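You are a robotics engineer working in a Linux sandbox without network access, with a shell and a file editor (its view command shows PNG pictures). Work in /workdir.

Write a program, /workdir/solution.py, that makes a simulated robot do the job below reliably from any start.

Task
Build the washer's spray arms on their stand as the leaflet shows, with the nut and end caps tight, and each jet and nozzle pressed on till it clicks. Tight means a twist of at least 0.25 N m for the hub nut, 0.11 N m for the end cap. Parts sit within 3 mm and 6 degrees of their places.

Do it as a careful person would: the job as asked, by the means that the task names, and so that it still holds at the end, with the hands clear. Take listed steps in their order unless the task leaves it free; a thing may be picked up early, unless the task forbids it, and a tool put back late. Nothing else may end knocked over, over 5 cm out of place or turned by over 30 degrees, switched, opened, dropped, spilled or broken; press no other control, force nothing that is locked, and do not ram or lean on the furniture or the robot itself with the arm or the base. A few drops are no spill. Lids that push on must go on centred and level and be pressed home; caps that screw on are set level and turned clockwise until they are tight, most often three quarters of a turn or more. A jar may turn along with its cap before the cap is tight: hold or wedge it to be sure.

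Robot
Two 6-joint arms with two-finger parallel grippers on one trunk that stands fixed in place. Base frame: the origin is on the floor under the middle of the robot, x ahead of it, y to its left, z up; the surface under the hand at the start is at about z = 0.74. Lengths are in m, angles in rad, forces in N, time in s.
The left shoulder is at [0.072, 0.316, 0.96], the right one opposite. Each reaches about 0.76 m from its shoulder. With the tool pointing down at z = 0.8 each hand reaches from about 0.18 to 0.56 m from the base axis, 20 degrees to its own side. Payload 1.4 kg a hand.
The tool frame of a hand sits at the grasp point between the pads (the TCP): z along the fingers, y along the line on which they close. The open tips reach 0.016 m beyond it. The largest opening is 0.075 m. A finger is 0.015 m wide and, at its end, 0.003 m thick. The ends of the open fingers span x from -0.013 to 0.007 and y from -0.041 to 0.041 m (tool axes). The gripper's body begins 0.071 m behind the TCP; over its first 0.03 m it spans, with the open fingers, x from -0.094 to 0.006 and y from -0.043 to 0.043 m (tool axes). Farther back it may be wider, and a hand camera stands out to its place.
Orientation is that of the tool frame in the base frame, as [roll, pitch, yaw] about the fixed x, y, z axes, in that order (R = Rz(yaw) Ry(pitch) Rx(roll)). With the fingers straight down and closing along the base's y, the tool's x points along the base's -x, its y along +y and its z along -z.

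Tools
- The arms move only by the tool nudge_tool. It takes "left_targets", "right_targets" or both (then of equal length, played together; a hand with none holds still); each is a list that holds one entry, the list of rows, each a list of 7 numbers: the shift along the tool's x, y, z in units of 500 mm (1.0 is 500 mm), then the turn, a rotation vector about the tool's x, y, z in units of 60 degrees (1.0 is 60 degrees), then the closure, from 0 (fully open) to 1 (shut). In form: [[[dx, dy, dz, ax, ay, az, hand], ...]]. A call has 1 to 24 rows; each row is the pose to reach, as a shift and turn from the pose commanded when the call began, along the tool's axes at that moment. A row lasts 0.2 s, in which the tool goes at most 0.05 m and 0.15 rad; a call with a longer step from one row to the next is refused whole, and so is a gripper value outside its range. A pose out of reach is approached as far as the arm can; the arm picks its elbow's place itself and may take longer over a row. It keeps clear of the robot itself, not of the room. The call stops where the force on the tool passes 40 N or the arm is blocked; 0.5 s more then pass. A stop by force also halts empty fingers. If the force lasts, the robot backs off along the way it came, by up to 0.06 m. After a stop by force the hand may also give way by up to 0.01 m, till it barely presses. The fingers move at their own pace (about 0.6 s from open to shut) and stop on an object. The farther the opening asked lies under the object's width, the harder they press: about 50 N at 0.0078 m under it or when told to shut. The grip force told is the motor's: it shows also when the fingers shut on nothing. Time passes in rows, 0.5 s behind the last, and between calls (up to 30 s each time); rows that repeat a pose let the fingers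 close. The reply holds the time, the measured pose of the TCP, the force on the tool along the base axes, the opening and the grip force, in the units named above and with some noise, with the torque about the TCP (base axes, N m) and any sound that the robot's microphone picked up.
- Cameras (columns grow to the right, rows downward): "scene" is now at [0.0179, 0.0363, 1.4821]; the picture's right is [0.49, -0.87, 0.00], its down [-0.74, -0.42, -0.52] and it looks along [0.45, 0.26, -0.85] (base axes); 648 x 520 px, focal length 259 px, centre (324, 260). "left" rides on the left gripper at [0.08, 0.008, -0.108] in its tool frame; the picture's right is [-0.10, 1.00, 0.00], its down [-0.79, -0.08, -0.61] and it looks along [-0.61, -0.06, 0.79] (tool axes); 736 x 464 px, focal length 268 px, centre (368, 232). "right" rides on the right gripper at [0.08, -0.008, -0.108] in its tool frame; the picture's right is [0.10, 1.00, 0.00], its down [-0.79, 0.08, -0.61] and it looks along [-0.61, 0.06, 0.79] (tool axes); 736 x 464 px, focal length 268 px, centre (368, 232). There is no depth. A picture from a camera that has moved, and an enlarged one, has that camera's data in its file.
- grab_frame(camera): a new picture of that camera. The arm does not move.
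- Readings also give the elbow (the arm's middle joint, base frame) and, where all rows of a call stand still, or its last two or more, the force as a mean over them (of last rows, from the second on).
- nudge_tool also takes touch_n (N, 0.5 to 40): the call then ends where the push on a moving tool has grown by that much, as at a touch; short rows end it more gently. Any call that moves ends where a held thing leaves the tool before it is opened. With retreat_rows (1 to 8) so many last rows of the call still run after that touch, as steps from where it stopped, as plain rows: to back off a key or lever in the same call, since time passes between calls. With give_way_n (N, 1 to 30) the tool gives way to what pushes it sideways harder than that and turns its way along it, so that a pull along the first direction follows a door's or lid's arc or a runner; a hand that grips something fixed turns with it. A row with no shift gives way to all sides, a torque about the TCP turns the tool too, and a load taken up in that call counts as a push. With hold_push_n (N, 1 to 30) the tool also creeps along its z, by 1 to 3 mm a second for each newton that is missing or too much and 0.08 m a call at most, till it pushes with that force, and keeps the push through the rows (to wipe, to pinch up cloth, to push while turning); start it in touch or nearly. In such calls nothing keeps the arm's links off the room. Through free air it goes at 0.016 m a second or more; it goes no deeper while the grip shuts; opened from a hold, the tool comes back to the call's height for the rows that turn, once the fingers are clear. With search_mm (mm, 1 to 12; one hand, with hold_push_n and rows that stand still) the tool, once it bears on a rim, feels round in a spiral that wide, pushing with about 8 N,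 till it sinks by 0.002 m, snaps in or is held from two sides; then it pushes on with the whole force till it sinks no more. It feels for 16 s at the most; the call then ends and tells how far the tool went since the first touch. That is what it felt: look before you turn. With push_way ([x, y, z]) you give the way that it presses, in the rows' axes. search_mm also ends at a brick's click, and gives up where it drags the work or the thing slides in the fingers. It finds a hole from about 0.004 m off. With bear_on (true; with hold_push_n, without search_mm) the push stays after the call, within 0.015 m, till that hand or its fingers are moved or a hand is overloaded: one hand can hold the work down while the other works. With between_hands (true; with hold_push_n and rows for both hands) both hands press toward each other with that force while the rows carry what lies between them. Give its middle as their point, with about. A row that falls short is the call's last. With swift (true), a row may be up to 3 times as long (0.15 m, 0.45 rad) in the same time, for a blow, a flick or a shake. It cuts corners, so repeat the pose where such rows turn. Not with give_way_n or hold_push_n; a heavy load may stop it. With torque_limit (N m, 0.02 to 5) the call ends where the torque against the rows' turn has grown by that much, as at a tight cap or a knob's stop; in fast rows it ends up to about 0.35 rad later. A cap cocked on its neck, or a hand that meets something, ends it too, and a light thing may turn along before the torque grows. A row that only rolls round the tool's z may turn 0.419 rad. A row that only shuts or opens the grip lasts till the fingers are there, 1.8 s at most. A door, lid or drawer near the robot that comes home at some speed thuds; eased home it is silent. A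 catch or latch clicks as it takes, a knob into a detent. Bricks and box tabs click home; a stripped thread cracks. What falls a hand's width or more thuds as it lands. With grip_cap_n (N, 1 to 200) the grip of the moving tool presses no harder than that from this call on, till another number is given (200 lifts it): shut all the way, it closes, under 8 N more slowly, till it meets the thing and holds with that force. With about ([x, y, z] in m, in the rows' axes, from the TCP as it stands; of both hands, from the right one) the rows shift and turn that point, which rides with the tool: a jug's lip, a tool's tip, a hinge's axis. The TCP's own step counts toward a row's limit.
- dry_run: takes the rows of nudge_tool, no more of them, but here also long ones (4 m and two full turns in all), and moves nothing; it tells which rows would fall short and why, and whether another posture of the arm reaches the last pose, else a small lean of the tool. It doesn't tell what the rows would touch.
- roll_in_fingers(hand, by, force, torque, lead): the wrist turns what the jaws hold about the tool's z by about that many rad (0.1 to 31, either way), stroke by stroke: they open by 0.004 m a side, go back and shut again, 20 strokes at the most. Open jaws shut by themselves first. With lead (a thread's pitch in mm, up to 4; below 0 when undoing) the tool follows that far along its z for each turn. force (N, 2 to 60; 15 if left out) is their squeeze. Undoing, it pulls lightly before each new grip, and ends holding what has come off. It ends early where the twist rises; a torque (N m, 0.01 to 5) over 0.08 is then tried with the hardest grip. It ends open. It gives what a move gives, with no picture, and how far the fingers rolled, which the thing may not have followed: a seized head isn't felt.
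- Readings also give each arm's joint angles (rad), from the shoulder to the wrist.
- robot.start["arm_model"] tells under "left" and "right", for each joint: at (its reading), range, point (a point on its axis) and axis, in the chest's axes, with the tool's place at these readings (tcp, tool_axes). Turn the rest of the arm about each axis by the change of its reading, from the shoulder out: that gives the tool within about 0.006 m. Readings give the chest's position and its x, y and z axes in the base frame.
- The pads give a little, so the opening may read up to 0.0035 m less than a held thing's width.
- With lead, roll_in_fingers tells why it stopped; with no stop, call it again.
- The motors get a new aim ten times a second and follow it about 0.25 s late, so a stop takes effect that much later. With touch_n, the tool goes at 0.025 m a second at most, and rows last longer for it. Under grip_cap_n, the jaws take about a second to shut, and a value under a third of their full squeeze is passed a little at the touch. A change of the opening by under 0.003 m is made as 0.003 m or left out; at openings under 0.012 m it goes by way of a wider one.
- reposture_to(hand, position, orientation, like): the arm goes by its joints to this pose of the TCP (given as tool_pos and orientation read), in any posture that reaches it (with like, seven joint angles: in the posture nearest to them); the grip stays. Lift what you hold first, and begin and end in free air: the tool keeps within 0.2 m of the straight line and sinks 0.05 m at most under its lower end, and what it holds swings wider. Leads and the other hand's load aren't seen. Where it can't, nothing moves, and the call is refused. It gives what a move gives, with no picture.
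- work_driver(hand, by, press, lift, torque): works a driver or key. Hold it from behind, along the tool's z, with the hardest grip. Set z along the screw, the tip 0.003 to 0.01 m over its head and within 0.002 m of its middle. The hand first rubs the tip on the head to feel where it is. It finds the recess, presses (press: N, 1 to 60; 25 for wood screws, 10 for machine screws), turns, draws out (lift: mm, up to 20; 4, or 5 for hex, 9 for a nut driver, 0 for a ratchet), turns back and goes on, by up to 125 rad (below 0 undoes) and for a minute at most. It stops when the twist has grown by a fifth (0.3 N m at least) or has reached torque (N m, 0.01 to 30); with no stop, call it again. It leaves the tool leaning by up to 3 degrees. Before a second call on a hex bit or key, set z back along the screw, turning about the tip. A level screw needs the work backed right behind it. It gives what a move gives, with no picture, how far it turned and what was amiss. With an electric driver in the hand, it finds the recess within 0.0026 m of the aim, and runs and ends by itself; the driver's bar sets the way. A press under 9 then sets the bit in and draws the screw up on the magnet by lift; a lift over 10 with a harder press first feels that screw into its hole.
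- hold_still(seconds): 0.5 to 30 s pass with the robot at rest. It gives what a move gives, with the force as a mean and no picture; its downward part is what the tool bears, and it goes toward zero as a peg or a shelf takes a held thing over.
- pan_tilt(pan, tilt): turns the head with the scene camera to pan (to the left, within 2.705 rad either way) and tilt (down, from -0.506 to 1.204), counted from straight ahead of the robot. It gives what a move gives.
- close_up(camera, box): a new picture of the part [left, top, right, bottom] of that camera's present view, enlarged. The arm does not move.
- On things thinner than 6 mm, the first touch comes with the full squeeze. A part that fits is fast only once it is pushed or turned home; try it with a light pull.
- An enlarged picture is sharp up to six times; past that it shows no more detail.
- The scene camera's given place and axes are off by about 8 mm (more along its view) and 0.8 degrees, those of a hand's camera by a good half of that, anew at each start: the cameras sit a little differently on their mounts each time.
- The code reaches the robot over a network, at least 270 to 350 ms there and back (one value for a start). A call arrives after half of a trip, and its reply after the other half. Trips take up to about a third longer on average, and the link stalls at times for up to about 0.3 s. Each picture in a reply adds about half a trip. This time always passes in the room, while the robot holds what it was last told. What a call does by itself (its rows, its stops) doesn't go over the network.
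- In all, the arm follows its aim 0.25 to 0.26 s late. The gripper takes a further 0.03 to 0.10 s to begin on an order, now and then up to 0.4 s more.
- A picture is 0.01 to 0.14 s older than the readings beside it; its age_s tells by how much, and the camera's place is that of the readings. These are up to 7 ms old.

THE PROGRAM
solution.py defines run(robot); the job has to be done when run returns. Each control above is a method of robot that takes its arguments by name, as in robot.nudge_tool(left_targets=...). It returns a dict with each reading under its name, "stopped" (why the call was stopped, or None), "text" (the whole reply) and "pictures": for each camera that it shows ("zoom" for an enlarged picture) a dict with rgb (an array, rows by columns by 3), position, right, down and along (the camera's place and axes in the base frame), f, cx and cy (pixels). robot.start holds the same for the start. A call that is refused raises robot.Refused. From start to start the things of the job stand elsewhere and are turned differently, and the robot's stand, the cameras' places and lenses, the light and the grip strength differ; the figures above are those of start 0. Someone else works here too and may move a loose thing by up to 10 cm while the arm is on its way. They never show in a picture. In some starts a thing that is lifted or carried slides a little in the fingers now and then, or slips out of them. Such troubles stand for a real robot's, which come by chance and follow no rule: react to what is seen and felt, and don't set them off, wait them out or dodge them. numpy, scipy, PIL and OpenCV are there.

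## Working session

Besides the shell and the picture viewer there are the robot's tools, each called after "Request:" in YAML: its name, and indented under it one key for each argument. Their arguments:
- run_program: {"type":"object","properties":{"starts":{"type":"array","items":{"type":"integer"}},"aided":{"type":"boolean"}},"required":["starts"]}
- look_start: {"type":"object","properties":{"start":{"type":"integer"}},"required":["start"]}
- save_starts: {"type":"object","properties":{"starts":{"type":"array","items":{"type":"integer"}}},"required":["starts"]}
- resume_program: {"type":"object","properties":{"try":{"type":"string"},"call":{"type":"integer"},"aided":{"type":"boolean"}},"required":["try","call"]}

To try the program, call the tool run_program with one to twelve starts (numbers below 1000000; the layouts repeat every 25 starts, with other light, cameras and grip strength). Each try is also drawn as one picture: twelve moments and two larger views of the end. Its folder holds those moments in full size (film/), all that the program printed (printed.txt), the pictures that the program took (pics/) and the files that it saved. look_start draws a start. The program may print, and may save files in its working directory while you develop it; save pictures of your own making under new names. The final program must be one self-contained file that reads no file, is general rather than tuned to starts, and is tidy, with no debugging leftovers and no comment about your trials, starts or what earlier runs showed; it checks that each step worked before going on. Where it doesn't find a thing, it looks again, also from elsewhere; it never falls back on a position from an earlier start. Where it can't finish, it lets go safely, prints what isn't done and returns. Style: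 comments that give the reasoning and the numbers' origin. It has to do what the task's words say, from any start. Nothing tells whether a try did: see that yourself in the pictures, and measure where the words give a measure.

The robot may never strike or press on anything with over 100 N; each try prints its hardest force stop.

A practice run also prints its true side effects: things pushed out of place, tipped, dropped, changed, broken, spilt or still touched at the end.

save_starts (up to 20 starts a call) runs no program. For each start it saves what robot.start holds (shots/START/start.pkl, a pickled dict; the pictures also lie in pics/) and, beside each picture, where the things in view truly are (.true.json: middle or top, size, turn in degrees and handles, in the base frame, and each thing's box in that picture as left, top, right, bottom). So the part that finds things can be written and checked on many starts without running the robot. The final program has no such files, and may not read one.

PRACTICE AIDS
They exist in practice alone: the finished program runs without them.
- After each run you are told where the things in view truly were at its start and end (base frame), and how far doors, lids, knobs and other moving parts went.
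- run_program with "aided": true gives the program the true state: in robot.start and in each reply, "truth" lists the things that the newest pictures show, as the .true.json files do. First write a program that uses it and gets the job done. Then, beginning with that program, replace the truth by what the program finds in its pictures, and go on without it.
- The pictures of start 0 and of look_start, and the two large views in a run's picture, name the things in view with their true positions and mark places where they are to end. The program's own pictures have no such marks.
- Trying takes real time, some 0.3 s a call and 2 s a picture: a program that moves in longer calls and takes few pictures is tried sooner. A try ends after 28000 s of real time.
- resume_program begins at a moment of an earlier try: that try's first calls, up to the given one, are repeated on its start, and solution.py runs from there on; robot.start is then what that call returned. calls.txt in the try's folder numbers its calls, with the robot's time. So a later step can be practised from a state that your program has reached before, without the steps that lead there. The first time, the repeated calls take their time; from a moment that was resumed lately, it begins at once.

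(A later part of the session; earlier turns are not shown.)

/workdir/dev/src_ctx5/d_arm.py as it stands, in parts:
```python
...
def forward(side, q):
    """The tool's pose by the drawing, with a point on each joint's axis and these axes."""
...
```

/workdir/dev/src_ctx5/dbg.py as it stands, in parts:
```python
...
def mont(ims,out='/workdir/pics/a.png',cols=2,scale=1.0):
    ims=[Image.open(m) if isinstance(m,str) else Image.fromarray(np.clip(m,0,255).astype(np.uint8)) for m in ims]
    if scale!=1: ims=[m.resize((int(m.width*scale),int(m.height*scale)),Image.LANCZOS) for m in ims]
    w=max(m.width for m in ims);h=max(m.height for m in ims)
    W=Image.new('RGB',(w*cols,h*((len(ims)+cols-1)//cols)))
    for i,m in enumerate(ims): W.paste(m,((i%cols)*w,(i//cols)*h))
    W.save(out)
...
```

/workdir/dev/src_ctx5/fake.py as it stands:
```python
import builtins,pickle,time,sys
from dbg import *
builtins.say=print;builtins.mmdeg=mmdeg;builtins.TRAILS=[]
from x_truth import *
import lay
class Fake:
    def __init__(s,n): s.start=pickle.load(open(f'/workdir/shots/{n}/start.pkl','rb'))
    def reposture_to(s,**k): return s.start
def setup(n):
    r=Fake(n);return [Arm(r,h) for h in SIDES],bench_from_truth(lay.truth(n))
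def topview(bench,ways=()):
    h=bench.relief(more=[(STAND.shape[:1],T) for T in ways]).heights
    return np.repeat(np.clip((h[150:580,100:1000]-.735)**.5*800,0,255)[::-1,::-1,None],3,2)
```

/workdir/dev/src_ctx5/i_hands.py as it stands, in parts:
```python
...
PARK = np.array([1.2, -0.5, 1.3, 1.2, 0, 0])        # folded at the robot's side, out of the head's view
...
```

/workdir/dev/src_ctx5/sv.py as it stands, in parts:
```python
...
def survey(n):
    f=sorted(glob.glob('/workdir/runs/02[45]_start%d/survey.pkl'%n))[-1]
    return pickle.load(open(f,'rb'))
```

```bash
cd /workdir/src; cat k_survey.py harness.py x_truth.py y_s1.py y_e14.py t16.py t21.py t5.py fake.py sv.py
```

```text
from j_mount import *
# ---------------------------------------------------------------- finding things in plan views

STARK = 10      # grey levels a pixel; the boards and the plate stand out far more than shadows do


def blur(image, sigma):
    return cv2.GaussianBlur(image, (0, 0), sigma)


def peaks(score, plan, z, apart, count):
    """The places of the highest local maxima of a score over a plan, and their scores."""
    v, u = np.nonzero((score >= cv2.dilate(score, np.ones((2 * int(apart) + 1,) * 2))) & (score > 0))
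    k = np.argsort(-score[v, u])[:count]
    return list(zip(plan.on_level(np.c_[u[k], v[k]], z), score[v, u][k]))


def mosaic(views, X, half, grain):
    """One plan from pictures that were taken from one place, each laid over those before it."""
    plan = views[0].patch(X, half, grain, -UP)
    for view in views[1:]:
        tile = view.patch(X, half, grain, -UP)
        k = tile.valid > 0
        if k.any():
            # The exposure differs from picture to picture.
            plan.image[k] = tile.image[k] * np.median((plan.image[k][::50] + 1) / (tile.image[k][::50] + 1), 0)
    return plan


def find_stand(view):
    """The stand is the blue patch within reach that has the plate's outline."""
    grain = 4 * MM
    plan = view.patch(np.array([0.3, 0, TABLE]), 0.55, grain, -UP)
    blue = np.log(plan.image + 20) @ np.float32(BLUE) * plan.valid
    search, tries = Search(plan, BLUE, STARK), []
    for X, score in peaks(blur(blue, 0.035 / grain) - blur(blue, 0.09 / grain), plan, TABLE + 0.014, 0.08 / grain, 3):
        for yaw in np.arange(0, 180, 4) * DEG:
            rating, T = search.best(STAND.shape[:1], pose(rz(yaw), [*X[:2], TABLE]), 0.05)
            tries.append((rating * score ** 2, rating, T))
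    _, rating, T = max(tries, key=lambda t: t[0], default=(0, 0, None))
    say('   rating', rating)  #DBG
    if rating < 0.25:
        raise Trouble('the stand is not in sight')
    return T


def find_boards(view, stand):
    """The frame of the two boards, which lie 0.61 m apart with the stand between them."""
    search = Search(view.patch(stand[:3, 3], 0.65, 4 * MM, -UP), DARK, STARK)
    both = [block(0, y, 175, 110, 8) for y in (305, -305)]
    rating, T = max((search.best(both, pose(rz(heading_of(stand[:3, 3]) + yaw), stand[:3, 3]), 0.16, 200)
                     for yaw in np.arange(-70, 71, 2) * DEG), key=lambda t: t[0])
    say('   rating', rating)  #DBG
    if rating < 0.25:
        raise Trouble('the boards are not in sight')
    return T


def fit_flat(plan, shape, T, tint, spread):
    """The pose of a thing that lies flat near T, and its weight matrix. A camera that is not yet
    levelled sees it off in height and lean as well, by `spread` times 15 mm and 1 degree."""
    search, away = Search(plan.patch(T[:3, 3], 0.27, 3 * MM, -UP), tint, STARK), unit(T[:3, 3] - plan.eye)
    T = max((search.best(shape[:1], moved(T, np.r_[away * d * spread, UP * yaw]), 0.045, 200)
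             for yaw in np.arange(-8, 9, 2) * DEG for d in np.arange(-5, 6) * 0.012), key=lambda t: t[0])[1]
    prior = stiffness(np.eye(3), [0.02, 0.02, 0.015 * spread], [spread * DEG, spread * DEG, 0.1])
    rough = refine([plan], shape[:1], T, T, prior, np.array([10, 8, 6, 4, 3]) * MM, tint)[0]
    T, share, H = refine([plan], shape, rough, T, prior, np.array([3, 2, 2]) * MM, None if shape[1:] else tint, 500)
    say('   flat', round(share, 2), mmdeg(diff(T, level(T)))[2:5], mmdeg(np.sqrt(np.diag(np.linalg.inv(H)))))  #DBG
    return T, H * (1 if share > 0.65 else 1e-4)


def levelling(camera, fits):
    """The camera's error, as the least motion of it that lays these things flat on the table."""
    x = np.zeros(6)
    for _ in range(4):
        H, pull = stiffness(camera[:3, :3], [0.006, 0.006, 0.015], DEG), np.zeros(6)
        for T, weight in fits:
            J = np.eye(6)[2:5] + np.outer([1, 0, 0], np.r_[0, 0, 0, np.cross((T - camera)[:3, 3], UP)])
            W = np.linalg.inv(np.linalg.inv(weight)[2:5, 2:5] + np.diag([1.5 * MM, 0.3 * DEG, 0.3 * DEG]) ** 2)
            miss = diff(level(T), T)[2:5]
            W /= 1 + (miss - J @ x) @ W @ (miss - J @ x) / 4 * x.any()
            H, pull = H + J.T @ W @ J, pull + J.T @ W @ miss
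        x = np.linalg.solve(H, pull)
    return moved(camera, x) @ inv(camera)


def covered(view, things, margin):
    """The pixels that these things take up, widened by so many pixels."""
    mask = np.zeros_like(view.valid)
    for shape, T in things:
        for piece in shape:
            X = apply(T, piece.points)
            X[:, 2] = np.minimum(X[:, 2], view.eye[2] - 0.05)
            cv2.fillConvexPoly(mask, cv2.convexHull(np.rint(view.project(X)).astype(np.int32)), 1)
    return cv2.dilate(mask, np.ones((2 * int(margin) + 1,) * 2)) > 0


def standing_out(plan, grain, slabs):
    """How the colours differ from the ground's, which is the median of the 70 mm around once
    the slabs on the table have been evened out."""
    colours = np.log(plan.image + 20)
    for slab in slabs:
        inside = covered(plan, [slab], 0) & (plan.valid > 0)
        outside = covered(plan, [slab], 0.03 / grain) & (plan.valid > 0) & ~inside
        if inside.any() and outside.any():
            colours[inside] += np.median(colours[outside], 0) - np.median(colours[inside], 0)
    return colours - cv2.medianBlur(np.uint8(colours * 36 + 0.5), 2 * int(0.035 / grain) + 1) / np.float32(36)


def find_arm(plan, bench, kind):
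    """The best place for a spray arm in the plan: its rating and pose."""
    tries = []
    for X in apply(bench.frame, [[-0.05, y, 0.012] for y in (-0.3, 0, 0.3)]):
        search = Search(plan.patch(X, 0.42, 2.5 * MM, -UP), None, 2.5)
        tries += [search.best(kind.shape, pose(rz(yaw), X), 0.24, 200) for yaw in np.arange(0, 180, 2.5) * DEG]
    places = []
    for _, T in sorted(tries, key=lambda t: -t[0]):
        if len(places) < 3 and all(norm((T - P)[:3, 3]) > 0.03 for P in places):
            places.append(T)
    return max((locate(plan, kind, middle(kind, T), bench.ground(kind), 0.02, attitudes(kind, T[:3, :3])) for T in places),
               key=lambda fit: fit[0])


def find_parts(plan, bench, wanted, hiders):
    """As many parts of the wanted kinds as the plan shows, besides the things in `hiders`.
    The most distinct kinds go first, and what is found is left out of the later searches."""
    found, grain = [], 2 * MM
    plan = plan.behind(plan.hiders + hiders)
    coarse = plan.patch(plan.on_level(plan.size // 2, TABLE + 0.015), plan.size[0] / 2 * MM, grain, -UP)
    colours = standing_out(coarse, grain, [(BOARD, T) for T in bench.boards] + [(STAND.shape[:1], bench.stand.T)])
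    pixels = np.moveaxis(np.indices(coarse.size), 0, -1).swapaxes(0, 1)
    colours[(coarse.valid == 0) | ~bench.on_table(coarse.on_level(pixels, TABLE), 0.02)] = 0
    for kind, hue in ((WASH_ARM, None), (RINSE_ARM, None), (JET, BLUE), (NOZZLE, RED), (SPACER, GREEN),
                      (WASHER, None), (RING, None), (CAP, DARK), (NUT, None)):
        count, fits = wanted.count(kind), []
        if count and not kind.round:
            fits = [find_arm(plan, bench, kind)]
        elif count:
            colours[covered(coarse, plan.hiders, 2)] = 0
            score = blur(norm(colours) if hue is None else colours @ np.float32(hue), 0.55 * kind.radius / grain)
            ground = bench.ground(kind)
            for X, strength in peaks(score, coarse, TABLE + 0.015, kind.radius / grain, count + (6 if hue is None else 2)):
                rating, T = locate(plan, kind, X, ground, 0.5 * kind.radius + 0.006, attitudes(kind, None))
                fits.append((rating - 0.15 + min(strength, 0.5 if hue is None else 0.35) / 2, T))
                say('      cand', kind.name, round(rating, 2), round(strength, 2), X); CANDS.append((kind, rating, strength, T))  #DBG
        for rating, T in sorted(fits, key=lambda fit: -fit[0]):
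            part = Part(kind, T)
            apart = all(norm(part.middle - other.middle) > 0.8 * min(kind.radius, other.kind.radius) for other in found)
            if count and apart and rating > kind.convincing - 0.1:
                count -= 1
                found.append(part)
                plan.hiders.append((kind.shape, T))
                say('   found', kind.name, round(rating, 2), part.middle, round(angle_between(T[:3, 2], UP) / DEG))  #DBG
    return found
import pickle,time,os,traceback
from PIL import Image
np.set_printoptions(precision=4,suppress=True,linewidth=200,legacy='1.25')
OUT=open('out.txt','w');LOG=[];TRAILS=[];VIEWS=[];STATE={'n':0,'pics':0,'t':0}
def say(*a): print(*a,file=OUT,flush=True)
def mmdeg(x): return (np.asarray(x)*([1e3]*3+[57.3]*3)[:len(x)]).round(1)
def show(view,items,name,X=None,half=None,count=500):
    if X is not None: view=view.patch(X,half,half/200)
    im=np.clip(view.image,0,255).astype(np.uint8).copy()
    for k,(shape,T) in enumerate(items):
        for u in visible_edges(shape,T,view,count)[1]: im[int(round(u[1])),int(round(u[0]))]=[(255,0,255),(0,255,0),(255,255,0)][k%3]
    t='%d %s'%(STATE['n'],name);cv2.putText(im,t,(3,13),0,.42,(0,0,0),3);cv2.putText(im,t,(3,13),0,.42,(255,255,255),1)
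    os.makedirs('dbg',exist_ok=True);STATE['pics']+=1
    Image.fromarray(im).save('dbg/%04d_%03d_%s.jpg'%(STATE['n'],STATE['pics'],name.replace(' ','_')),quality=92)
class Spy:
    def __init__(s,robot): s.robot=robot;s.start=robot.start;s.Refused=robot.Refused;s.truth=robot.start.get('truth')
    def __getattr__(s,name):
        def f(**kw):
            STATE['n']+=1
            try: r=getattr(s.robot,name)(**kw)
            except s.Refused as e: say('   [%d %s REFUSED]'%(STATE['n'],name),e);raise
            STATE['t']=r.get('time_s',STATE['t'])
            if r.get('truth'): s.truth=r['truth']
            x=[l for l in r['text'].split('\n') if l and not l.startswith(('left_','right_','chest','head','time_s','left joints','right joints'))]
            if x and name not in('grab_frame','close_up'): say('   [%d %s %.0fs]'%(STATE['n'],name,STATE['t']),{k:v for k,v in kw.items() if 'targets' not in k and k not in('like','position','orientation')},x)
            LOG.append((STATE['n'],name,kw,{k:v for k,v in r.items() if k!='pictures'}))
            return r
        return f
    def __reduce__(s): return (dict,())
def checkpoint(job,name):
    say('=== checkpoint',name,'call',STATE['n'],'t',round(STATE['t']))
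    os.makedirs('ck',exist_ok=True);import gzip;f=gzip.open('ck/%04d.pkl'%STATE['n'],'wb',1);pickle.dump((STATE['n'],flat(job,{})),f);f.close()
def dump(): pickle.dump(LOG,open('log.pkl','wb'));pickle.dump(TRAILS,open('trails.pkl','wb'))
def flat(o,memo):
    n=type(o).__name__
    if isinstance(o,Spy): return('@robot',)
    if n=='Kind': return('@kind',o.name)
    if n in CLASSES:
        if id(o) in memo: return('@ref',memo[id(o)])
        memo[id(o)]=k=len(memo);return('@obj',n,k,{a:flat(v,memo) for a,v in o.__dict__.items()})
    if type(o) in(list,tuple): return type(o)(flat(v,memo) for v in o)
    if type(o) is dict: return{a:flat(v,memo) for a,v in o.items()}
    return o
def unflat(o,robot,memo):
    if type(o) is tuple and o and isinstance(o[0],str) and o[0][:1]=='@':
        if o[0]=='@robot': return robot
        if o[0]=='@kind': return [k for k in globals().values() if type(k).__name__=='Kind' and k.name==o[1]][0]
        if o[0]=='@ref': return memo[o[1]]
        x=memo[o[2]]=object.__new__(globals()[o[1]]);x.__dict__.update({a:unflat(v,robot,memo) for a,v in o[3].items()});return x
    if type(o) in(list,tuple): return type(o)(unflat(v,robot,memo) for v in o)
    if type(o) is dict: return{a:unflat(v,robot,memo) for a,v in o.items()}
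    return o
CLASSES=('Job','Arm','Part','Seat','Bench','Head')
def thaw(path,robot):
    import gzip
    n,x=pickle.load(gzip.open(path));STATE['n']=n;return unflat(x,robot,{})
def keep(view,name,**what):
    os.makedirs('views',exist_ok=True);STATE['pics']+=1
    pickle.dump(dict(image=cv2.imencode('.png',np.clip(view.image+.5,0,255).astype(np.uint8))[1],f=view.f,centre=view.centre,T=view.T,**flat(what,{})),open('views/%04d_%s.pkl'%(STATE['n'],name.replace(' ','_')),'wb'))

from h_bench import *
NAMES={'bearing ring':RING,'wash arm':WASH_ARM,'arm spacer':SPACER,'rinse arm':RINSE_ARM,'thrust washer':WASHER,'hub nut':NUT,'end cap':CAP,'wash jet':JET,'rinse nozzle':NOZZLE,'arm stand':STAND}
def true_pose_of(t,head=0.):
    K=NAMES[t['name']];tilt=t['tilt']*DEG
    R=rz(t['yaw']*DEG)@(ry(tilt) if K.round else rx(tilt))
    if K is STAND: return pose(R,[*t['centre'][:2],TABLE])
    return resting(K,R,np.array(t['centre']),t['foot_top_z'][0])
def bench_from_truth(truth):
    parts=[Part(NAMES[t['name']],true_pose_of(t)) for t in truth if t['name']!='arm stand']
    stand=[true_pose_of(t) for t in truth if t['name']=='arm stand'][0]
    w=[t for t in truth if t['name']=='thrust washer'][0]['centre'];R=np.eye(3)
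    if abs(w[0]-.505)>.02: R=rz(np.pi/4)
    B=pose(R,[w[0],w[1],TABLE])@pose(p=[-.505,.36,0])   # gap's middle at y=0
    x,y=np.meshgrid(*[CORNER[i]+CELL*np.arange(CELLS[i]) for i in(0,1)],indexing='ij')
    L=apply(inv(B),np.stack([x,y,0*x],-1).reshape(-1,3)).reshape(x.shape+(3,));u,v=L[...,0],L[...,1]
    F=np.full(CELLS,TABLE,np.float32)
    F[abs(v)>.6]=TABLE+.002
    F[(abs(u-.545)<.18)&(abs(abs(v)-.305)<.11)]=.748
    F[(u>.745)&(u<.9)&(abs(v)<.21)]=1.05
    F[(x<PLATFORM[0])&(abs(y)<PLATFORM[1])]=PLATFORM[2]
    return Bench(F,stand,parts)
from j_mount import *
def run(robot):
    robot=Spy(robot)
    try:
        arms=[Arm(robot,h) for h in SIDES]
        F=np.full(CELLS,.865,np.float32);rel=Relief(F,[])
        for arm in arms: travel(arm,arm.true_pose(PARK*[arm.side,1,1,1,1,1],0),rel,rest=0)
        r=robot.grab_frame(camera='scene');whole=r['pictures']['scene'];truth=list(r['truth']);pics=[whole]
        w=[t for t in truth+robot.start['truth'] if t['name']=='thrust washer'][0]['centre'];R=np.eye(3)
        if abs(w[0]-.505)>.02: R=rz(np.pi/4)
        B=pose(R,[w[0],w[1],TABLE])@pose(p=[-.505,.36,0])
        view=View.of(whole,camera_pose(whole))
        for u in(.34,.64):
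            for v in(-.42,0,.42):
                uv=view.project(apply(B,[[u+a,v+b,0] for a in(-.18,.18) for b in(-.24,.24)]))
                lo,hi=uv.min(0),uv.max(0);size=hi-lo
                r=robot.close_up(camera='scene',box=zoom_box(whole,(lo+hi)/2,max(size[1],size[0]*520/648)))
                pics.append(r['pictures']['zoom']);truth+=r['truth']
        u={}
        for t in truth: u[(t['name'],tuple(np.round(t['centre'],2)))]=t
        pickle.dump(dict(pics=pics,truth=list(u.values()),B=B),open('survey.pkl','wb'))
    except Exception: say(traceback.format_exc());print(traceback.format_exc())
from j_mount import *
class Job: pass
def fetch(job,seat):
    b=job.bench
    part=min(b.loose(seat.kind),key=lambda p:norm(p.middle-b.place_of(seat)[:3,3]))
    while 1:
        inspect(job.arms,b,part)
        arm,take,give,T=next_move(job.arms,b,part,seat)
        pick(arm,b,part,take)
        if T is None: return arm,part,give
        put(arm,b,give,T)
def about(X,a): return pose(rz(-a),X)@pose(p=-X)
def tr(robot,name): return [(t['centre'],t['yaw'],t['tilt'],t['foot_top_z']) for t in robot.truth if t['name']==name and t['centre'][2]>.79]
def tighten(job,seat,high):
    b=job.bench;part=seat.part;kind=part.kind
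    X=apply(b.place_of(seat),[0,0,high+.005])
    room,goal,arm=max(((*turning_stance(a,X),a) for a in job.arms),key=lambda t:t[0]);say('TIGHTEN',arm.hand,room/DEG)
    arm.jaws(kind.width+.02)
    go(arm,raised(arm,goal,.045),b)
    T,off=see_mounted(arm,b,seat)
    goal=shift(goal,apply(T,[0,0,.005])-X);X=goal[:3,3].copy()
    arm.line(shift(goal,.02*UP),shift(goal,.002*UP))
    at=lambda w:say(w,mmdeg(diff(arm.T,goal)),'lag',((arm.aim-arm.q)/DEG).round(1),arm.reply[arm.hand+'_force'],arm.reply[arm.hand+'_torque'],arm.width)
    room=min(room-.2,3.1);z=0;now=0
    for k in range(10):
        arm.follow([arm.angles(shift(about(X,a)@goal,z*UP)) for a in np.linspace(now,-room/2,int(abs(now+room/2)/.143)+2)[1:]])
        start=shift(about(X,-room/2)@goal,z*UP);arm.dip(start,TIP,1);arm.settle(start,TIP,1.5*MM,True);at('back')
        arm.jaws(0);at('shut')
        start=arm.T
        ok=arm.follow([arm.angles(shift(about(X,a)@start,-a*.0003*UP)) for a in np.linspace(0,room,int(room/.14)+2)[1:]],1,torque_limit=.25)
        at('turned');now=-room/2+(-diff(arm.T,start)[5])%(2*np.pi)
        view=arm.look(apply(arm.T,TIP),.09);show(view,[],'rolled');say(tr(job.robot,kind.name),tr(job.robot,'arm stand'))
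        if not ok: break
        z+=-room*.0003
        arm.jaws(kind.width+.02)
    checkpoint(job,'stopped '+kind.name)
    for k in range(10):
        arm.strain(about(X,2.5*DEG)@arm.T);at('more')
        if k%3==0: arm.look(apply(arm.T,TIP),.09);say(tr(job.robot,kind.name))
    arm.relax();at('relaxed')
    arm.jaws(kind.width+.02);arm.line(raised(arm,arm.T,.04),rest=3)
    see_mounted(arm,b,seat);say(tr(job.robot,kind.name))
    checkpoint(job,'tight '+kind.name)
def run(robot):
    robot=Spy(robot)
    try:
        job=thaw('/workdir/runs/022_start1/ck/0556.pkl',robot);b=job.bench
        for a in job.arms: a.friction=np.array([[1, 1.12, 1.15, 1, 1, 1], [1, 0.87, 0.82, 1, 1, 1]])*a.friction
        b.seats[13].part=None
        for i in (6,9):
            seat=b.seats[i]
            arm,part,give=fetch(job,seat)
            goal,carrier=line_up(arm,b,seat,give[0])
            job.now=(arm,part,give,goal,carrier,seat);checkpoint(job,'over '+seat.kind.name)
            def at(w):
                view=arm.look(apply(arm.T,TIP),.06);show(view,[],w)
                say(w,mmdeg(diff(arm.T@part.grip,goal@part.grip)),arm.reply[arm.hand+'_force'],arm.width,tr(robot,'end cap'),tr(robot,'wash jet'))
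            h=arm.dip(goal,part.grip[:3,3]);at('sunk')
            if h>seat.depth-.0015: raise Trouble('on tip')
            if seat.kind is not CAP:
                say('clicked',press(arm));at('pressed')
            arm.relax();at('relaxed')
            let_go(arm,give[1],0.04);part.seat,seat.part=seat,part
            T,off=see_mounted(arm,b,seat,carrier)
            say(tr(robot,'wash jet'),tr(robot,'end cap'))
            checkpoint(job,seat.kind.name)
            if seat.kind is CAP: tighten(job,seat,off[2])
    except Exception: say(traceback.format_exc());print(traceback.format_exc())
    finally: dump()
from dbg import *
from sv import survey
import builtins
builtins.say=lambda *a:0;builtins.mmdeg=mmdeg
from k_survey import *
import pickle
for n in range(20):
    s=survey(n);Bt=s['B']@pose(p=[.545,0,0])
    views=[View.of(p,camera_pose(p)) for p in s['pics']]
    S=find_stand(views[0]);B=find_boards(views[0],S)
    plan=mosaic(views,B[:3,3],.7,MM)
    fits=[fit_flat(plan,STAND.shape,S,BLUE,1)]+[fit_flat(plan,BOARD,B@pose(p=[0,y,0]),DARK,1) for y in(.305,-.305)]
    C=levelling(views[0].T,fits)
    S,L,R=[C@f[0] for f in fits]
    st=[t for t in s['truth'] if t['name']=='arm stand'][0]
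    print(n,'stand',mmdeg(S[:3,3]-st['centre'])[:2],mmdeg(diff(S,level(S)))[2:5],'L',mmdeg(diff(L,Bt@pose(p=[0,.305,0]))),'R',mmdeg(diff(R,Bt@pose(p=[0,-.305,0]))))
    pickle.dump((C,level(S),level(L),level(R),C@B),open('/workdir/dev/fix%d.pkl'%n,'wb'))
from dbg import *
from sv import survey
import builtins
builtins.say=lambda *a:0;builtins.mmdeg=mmdeg;builtins.CANDS=[]
from k_survey import *
for n in map(int,sys.argv[1:]):
    s=survey(n);C,S,L,R,B=pickle.load(open('/workdir/dev/fix%d.pkl'%n,'rb'))
    st=[t for t in s['truth'] if t['name']=='arm stand'][0];D=pose(p=[*(st['centre'][:2]-S[:2,3]),0])
    C,S,L,R,B=[D@x for x in(C,S,L,R,B)]
    b=Bench(S,level(B),[L,R])
    views=[View.of(p,C@camera_pose(p)) for p in s['pics']]
    plan=mosaic(views,B[:3,3]+.015*UP,.7,MM)
    found=find_parts(plan,b,[x.kind for x in b.seats],b.fixtures+[(STAND.shape[1:],S)])
    pickle.dump((S,level(B),[L,R],[(p.kind.name,p.T) for p in found]),open('/workdir/dev/bench%d.pkl'%n,'wb'))
    print(n,[(p.kind.name,round(angle_between(p.T[:3,2],UP)/DEG),round(lowest(p),4),round(min(norm((p.middle-shoulder(sd))[:2]) for sd in(1,-1)),3)) for p in found if not p.kind.round or p.T[2,2]<.98 or min(norm((p.middle-shoulder(sd))[:2]) for sd in(1,-1))>.66])
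from fake import *
builtins.say=lambda *a:None
for n in map(int,sys.argv[1:]):
    arms,b=setup(n);snap(b);t0=time.time()
    arm,grip,way=plan_stand(arms,b);b.stand.T=way[-1];out=[]
    for s in b.seats:
        L=b.loose(s.kind)
        if not L: continue
        p=min(L,key=lambda p:norm(p.middle-b.place_of(s)[:3,3]));txt=s.kind.name[:4]+':'
        for k in range(6):
            try: arm,pk,pt,T=next_move(arms,b,p,s)
            except Trouble as e: txt+='!!'+type(e).__name__+'(%.3f)'%min(norm((p.middle-shoulder(sd))[:2]) for sd in(1,-1));break
            txt+='%s%d>%d '%(arm.hand[0],*[round(angle_between(x[0][:3,2],-UP)/DEG) for x in(pk,pt)])
            if T is None: break
            p.T=T
        p.seat=s;s.part=p;out.append(txt)
    print(n,round(time.time()-t0),' '.join(out),flush=True)
import builtins,pickle,time,sys
from dbg import *
builtins.say=print;builtins.mmdeg=mmdeg;builtins.TRAILS=[];builtins.CANDS=[]
from k_survey import *
class Fake:
    def __init__(s,n): s.start=pickle.load(open(f'/workdir/shots/{n}/start.pkl','rb'))
    def reposture_to(s,**k): return s.start
def setup(n):
    r=Fake(n);S,B,boards,parts=pickle.load(open('/workdir/dev/bench%d.pkl'%n,'rb'))
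    b=Bench(S,B,boards);b.parts=[Part([K for K in KINDS.values() if K.name==k][0],T) for k,T in parts]
    return [Arm(r,h) for h in SIDES],b
def topview(bench,ways=()):
    h=bench.relief(more=[(STAND.shape[:1],T) for T in ways]).heights
    return np.repeat(np.clip((h[150:580,100:1000]-.735)**.5*800,0,255)[::-1,::-1,None],3,2)
def snap(b):
    for p in b.parts:
        z=p.T[:3,2];a=angle_between(z,UP)
        if leaning(p.T)<(9 if p.kind.round else 1.5)*DEG:
            a2=round(a/(np.pi/2))*np.pi/2;R=rotm(unit(np.cross(UP,z))*(a2-a))@p.T[:3,:3]
            p.T=resting(p.kind,R,p.middle,b.ground(p.kind))
        else: p.T=shift(p.T,max(0,TABLE-lowest(p))*UP)
import pickle,glob,numpy as np
def survey(n):
    f=sorted(glob.glob('/workdir/runs/02[45]_start%d/survey.pkl'%n))[-1]
    return pickle.load(open(f,'rb'))
```

```bash
cd /workdir; ls; ls runs | head -80; ls dev; cat src/dbg.py src/o.sh src/m.py src/build.sh src/replay.py
```

```text
__pycache__
dev
pics
runs
shots
solution.py
src
start0
002_start0
003_start0
004_start0
005_start1
005_start8
006_start1
007_start1
008_start1
009_start1
010_start1
011_start1
012_start1
013_start1
014_start1
015_start1
016_start1
017_start1
018_start1
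019_start1
020_start1
021_start1
022_start1
023_start1
024_start0
024_start1
024_start2
024_start3
024_start4
024_start5
024_start6
024_start7
024_start8
024_start9
025_start10
025_start11
025_start12
025_start13
025_start14
025_start15
025_start16
025_start17
025_start18
025_start19
rep
bench0.pkl
bench1.pkl
bench10.pkl
bench11.pkl
bench12.pkl
bench13.pkl
bench14.pkl
bench15.pkl
bench16.pkl
bench17.pkl
bench18.pkl
bench19.pkl
bench2.pkl
bench3.pkl
bench4.pkl
bench5.pkl
bench6.pkl
bench7.pkl
bench8.pkl
bench9.pkl
build.sh
cal.pkl
cal1.py
cal2.pkl
e1.py
e2.py
e3.py
e4.py
e5.py
e6.py
fix0.pkl
fix1.pkl
fix10.pkl
fix11.pkl
fix12.pkl
fix13.pkl
fix14.pkl
fix15.pkl
fix16.pkl
fix17.pkl
fix18.pkl
fix19.pkl
fix2.pkl
fix3.pkl
fix4.pkl
fix5.pkl
fix6.pkl
fix7.pkl
fix8.pkl
fix9.pkl
kin.py
kin0.py
models.py
mont.py
mot0.py
mot1.py
out.txt
shape.py
src_ctx5
t1.py
t10.py
t11.py
t12.py
t13.py
t14.py
t15.py
t16.py
t17.py
t2.py
t3.py
t4.py
t5.py
t6.py
t7.py
t8.py
t9.py
views.pkl
vis0.py
w.txt
from c_parts import *
import pickle,sys,time,glob
from PIL import Image
np.set_printoptions(precision=4,suppress=True,linewidth=180,legacy='1.25')
def mont(ims,out='/workdir/pics/a.png',cols=2,scale=1.0):
    ims=[Image.open(m) if isinstance(m,str) else Image.fromarray(np.clip(m,0,255).astype(np.uint8)) for m in ims]
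    if scale!=1: ims=[m.resize((int(m.width*scale),int(m.height*scale)),Image.LANCZOS) for m in ims]
    w=max(m.width for m in ims);h=max(m.height for m in ims)
    W=Image.new('RGB',(w*cols,h*((len(ims)+cols-1)//cols)))
    for i,m in enumerate(ims): W.paste(m,((i%cols)*w,(i//cols)*h))
    W.save(out)
def draw(view,items,count=600,text=''):
    im=np.clip(view.image,0,255).astype(np.uint8).copy()
    for k,(shape,T) in enumerate(items):
        for u in visible_edges(shape,T,view,count)[1]: im[int(round(u[1])),int(round(u[0]))]=[(255,0,255),(0,255,0),(255,255,0)][k%3]
    if text: cv2.putText(im,text,(3,13),0,.42,(0,0,0),3);cv2.putText(im,text,(3,13),0,.42,(255,255,255),1)
    return im
def mmdeg(x): return (np.asarray(x)*([1e3]*3+[57.3]*3)[:len(x)]).round(1)
KINDS={'bearing ring':RING,'wash arm':WASH_ARM,'arm spacer':SPACER,'rinse arm':RINSE_ARM,'thrust washer':WASHER,'hub nut':NUT,'end cap':CAP,'wash jet':JET,'rinse nozzle':NOZZLE,'arm stand':STAND}
def loadview(f):
    d=pickle.load(open(f,'rb'));v=View(cv2.imdecode(d['image'],1).astype(np.float32),d['f'],d['centre'],d['T'])
    for k in d:
        if type(d[k]) is tuple and d[k][:1]==('@kind',): d[k]=[K for K in KINDS.values() if K.name==d[k][1]][0]
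    return v,d
#!/bin/bash
cd /workdir/runs; d=$(ls -d ${1:-[0-9]}* | tail -1); echo $d; cat $d/out.txt | sed 's/  */ /g' | grep -v "${2:-locate}"
import sys,glob,os
from dbg import mont
# m.py run pattern[,pattern] cols scale
d=sys.argv[1];d='rep' if d=='rep' else d;d=sorted(glob.glob('/workdir/runs/%s*'%d))[-1] if d!='last' else sorted(glob.glob('/workdir/runs/[0-9]*'))[-1]
fs=sorted(set(sum([glob.glob(d+'/dbg/*'+p+'*') for p in sys.argv[2].split(',')],[])))
if len(sys.argv)>5: fs=eval('fs[%s]'%sys.argv[5])
print([os.path.basename(f) for f in fs]);mont(fs,cols=int(sys.argv[3]),scale=float(sys.argv[4]))
#!/bin/bash
cd /workdir/src; cat "$@" | grep -v '^from [a-z]_[a-z]* import \*' > ../solution.py; python -m py_compile ../solution.py
"""Offline replay of a recorded try: S,robot,job=load('017',ck) ; the solution's calls get the recorded replies."""
import sys,os,glob,json,pickle,importlib.util,numpy as np
from PIL import Image
class End(BaseException): pass
class Replay:
    class Refused(Exception): pass
    def __init__(s,d,S):
        s.S=S;L=pickle.load(open(d+'/log.pkl','rb'));s.log={l[0]:l for l in L}
        pics=sorted([f for f in glob.glob(d+'/pics/*.png') if not os.path.basename(f).startswith('000')],key=lambda f:int(os.path.basename(f).split('_')[0]))
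        ns=[l[0] for l in L if l[1] in('close_up','grab_frame')];s.pics=dict(zip(ns,pics[len(pics)-len(ns):]))
        s.start=pickle.load(open(d+'/start.pkl','rb')) if os.path.exists(d+'/start.pkl') else {}
    def __getattr__(s,name):
        def f(**kw):
            n=s.S.STATE['n']
            if n not in s.log or s.log[n][1]!=name: raise End('call %d %s differs'%(n,name))
            r=dict(s.log[n][3]);r.setdefault('text','')
            if n in s.pics:
                p=json.load(open(s.pics[n][:-3]+'json'));p['rgb']=np.array(Image.open(s.pics[n]).convert('RGB'))
                r['pictures']={'zoom' if name=='close_up' else kw['camera']:p}
            return r
        return f
def load(run,ck=None,out='/workdir/runs/rep'):
    d=sorted(glob.glob('/workdir/runs/%s*'%run))[-1]
    os.system('rm -rf %s; mkdir -p %s'%(out,out));os.chdir(out)
    spec=importlib.util.spec_from_file_location('S','/workdir/solution.py');S=importlib.util.module_from_spec(spec);sys.modules['S']=S;spec.loader.exec_module(S)
    S.OUT=sys.stdout
    robot=S.Spy(Replay(d,S))
    return S,robot,(S.thaw(d+'/ck/%04d.pkl'%ck,robot) if ck is not None else None)
```

View /workdir/start0/pics/000_scene.png

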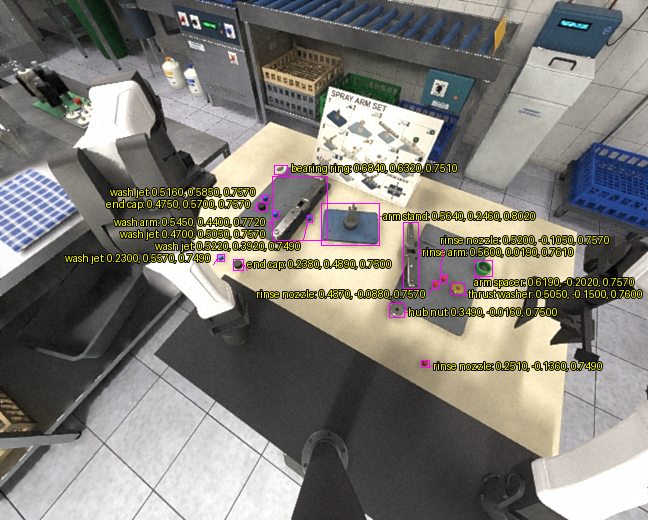

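```bash
cd /workdir; ls runs/023_start1 runs/024_start6 runs/024_start6/pics; grep -il "side effect" -r runs/*/ --include=*.txt | head; cd src; python -c "
from fake import *
from sv import survey
for sd in (1,-1): print(forward(sd,PARK*[sd,1,1,1,1,1])[0][:3,3],forward(sd,PARK*[sd,1,1,1,1,1])[1])
mont([survey(6)['pics'][0]['rgb'],survey(13)['pics'][0]['rgb']])
"
```

```text
runs/023_start1:
calls.txt
ck
dbg
film
film.png
log.pkl
out.txt
pics
printed.txt
solution.py
trails.pkl
views

runs/024_start6:
calls.txt
film
film.png
out.txt
pics
printed.txt
solution.py
survey.pkl

runs/024_start6/pics:
000_left.json
000_left.png
000_right.json
000_right.png
000_scene.json
000_scene.png
006_scene.json
006_scene.png
007_zoom.json
007_zoom.png
008_zoom.json
008_zoom.png
009_zoom.json
009_zoom.png
010_zoom.json
010_zoom.png
011_zoom.json
011_zoom.png
012_zoom.json
012_zoom.png
[0.1425 0.5121 1.2654] [[0.06   0.3    0.96  ]
 [0.0672 0.3186 0.96  ]
 [0.0214 0.2007 1.1917]
 [0.0699 0.3255 1.4054]
 [0.0943 0.3882 1.3746]
 [0.0943 0.3882 1.3746]]
[ 0.1425 -0.5121  1.2654] [[ 0.06   -0.3     0.96  ]
 [ 0.0672 -0.3186  0.96  ]
 [ 0.0214 -0.2007  1.1917]
 [ 0.0699 -0.3255  1.4054]
 [ 0.0943 -0.3882  1.3746]
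 [ 0.0943 -0.3882  1.3746]]
```

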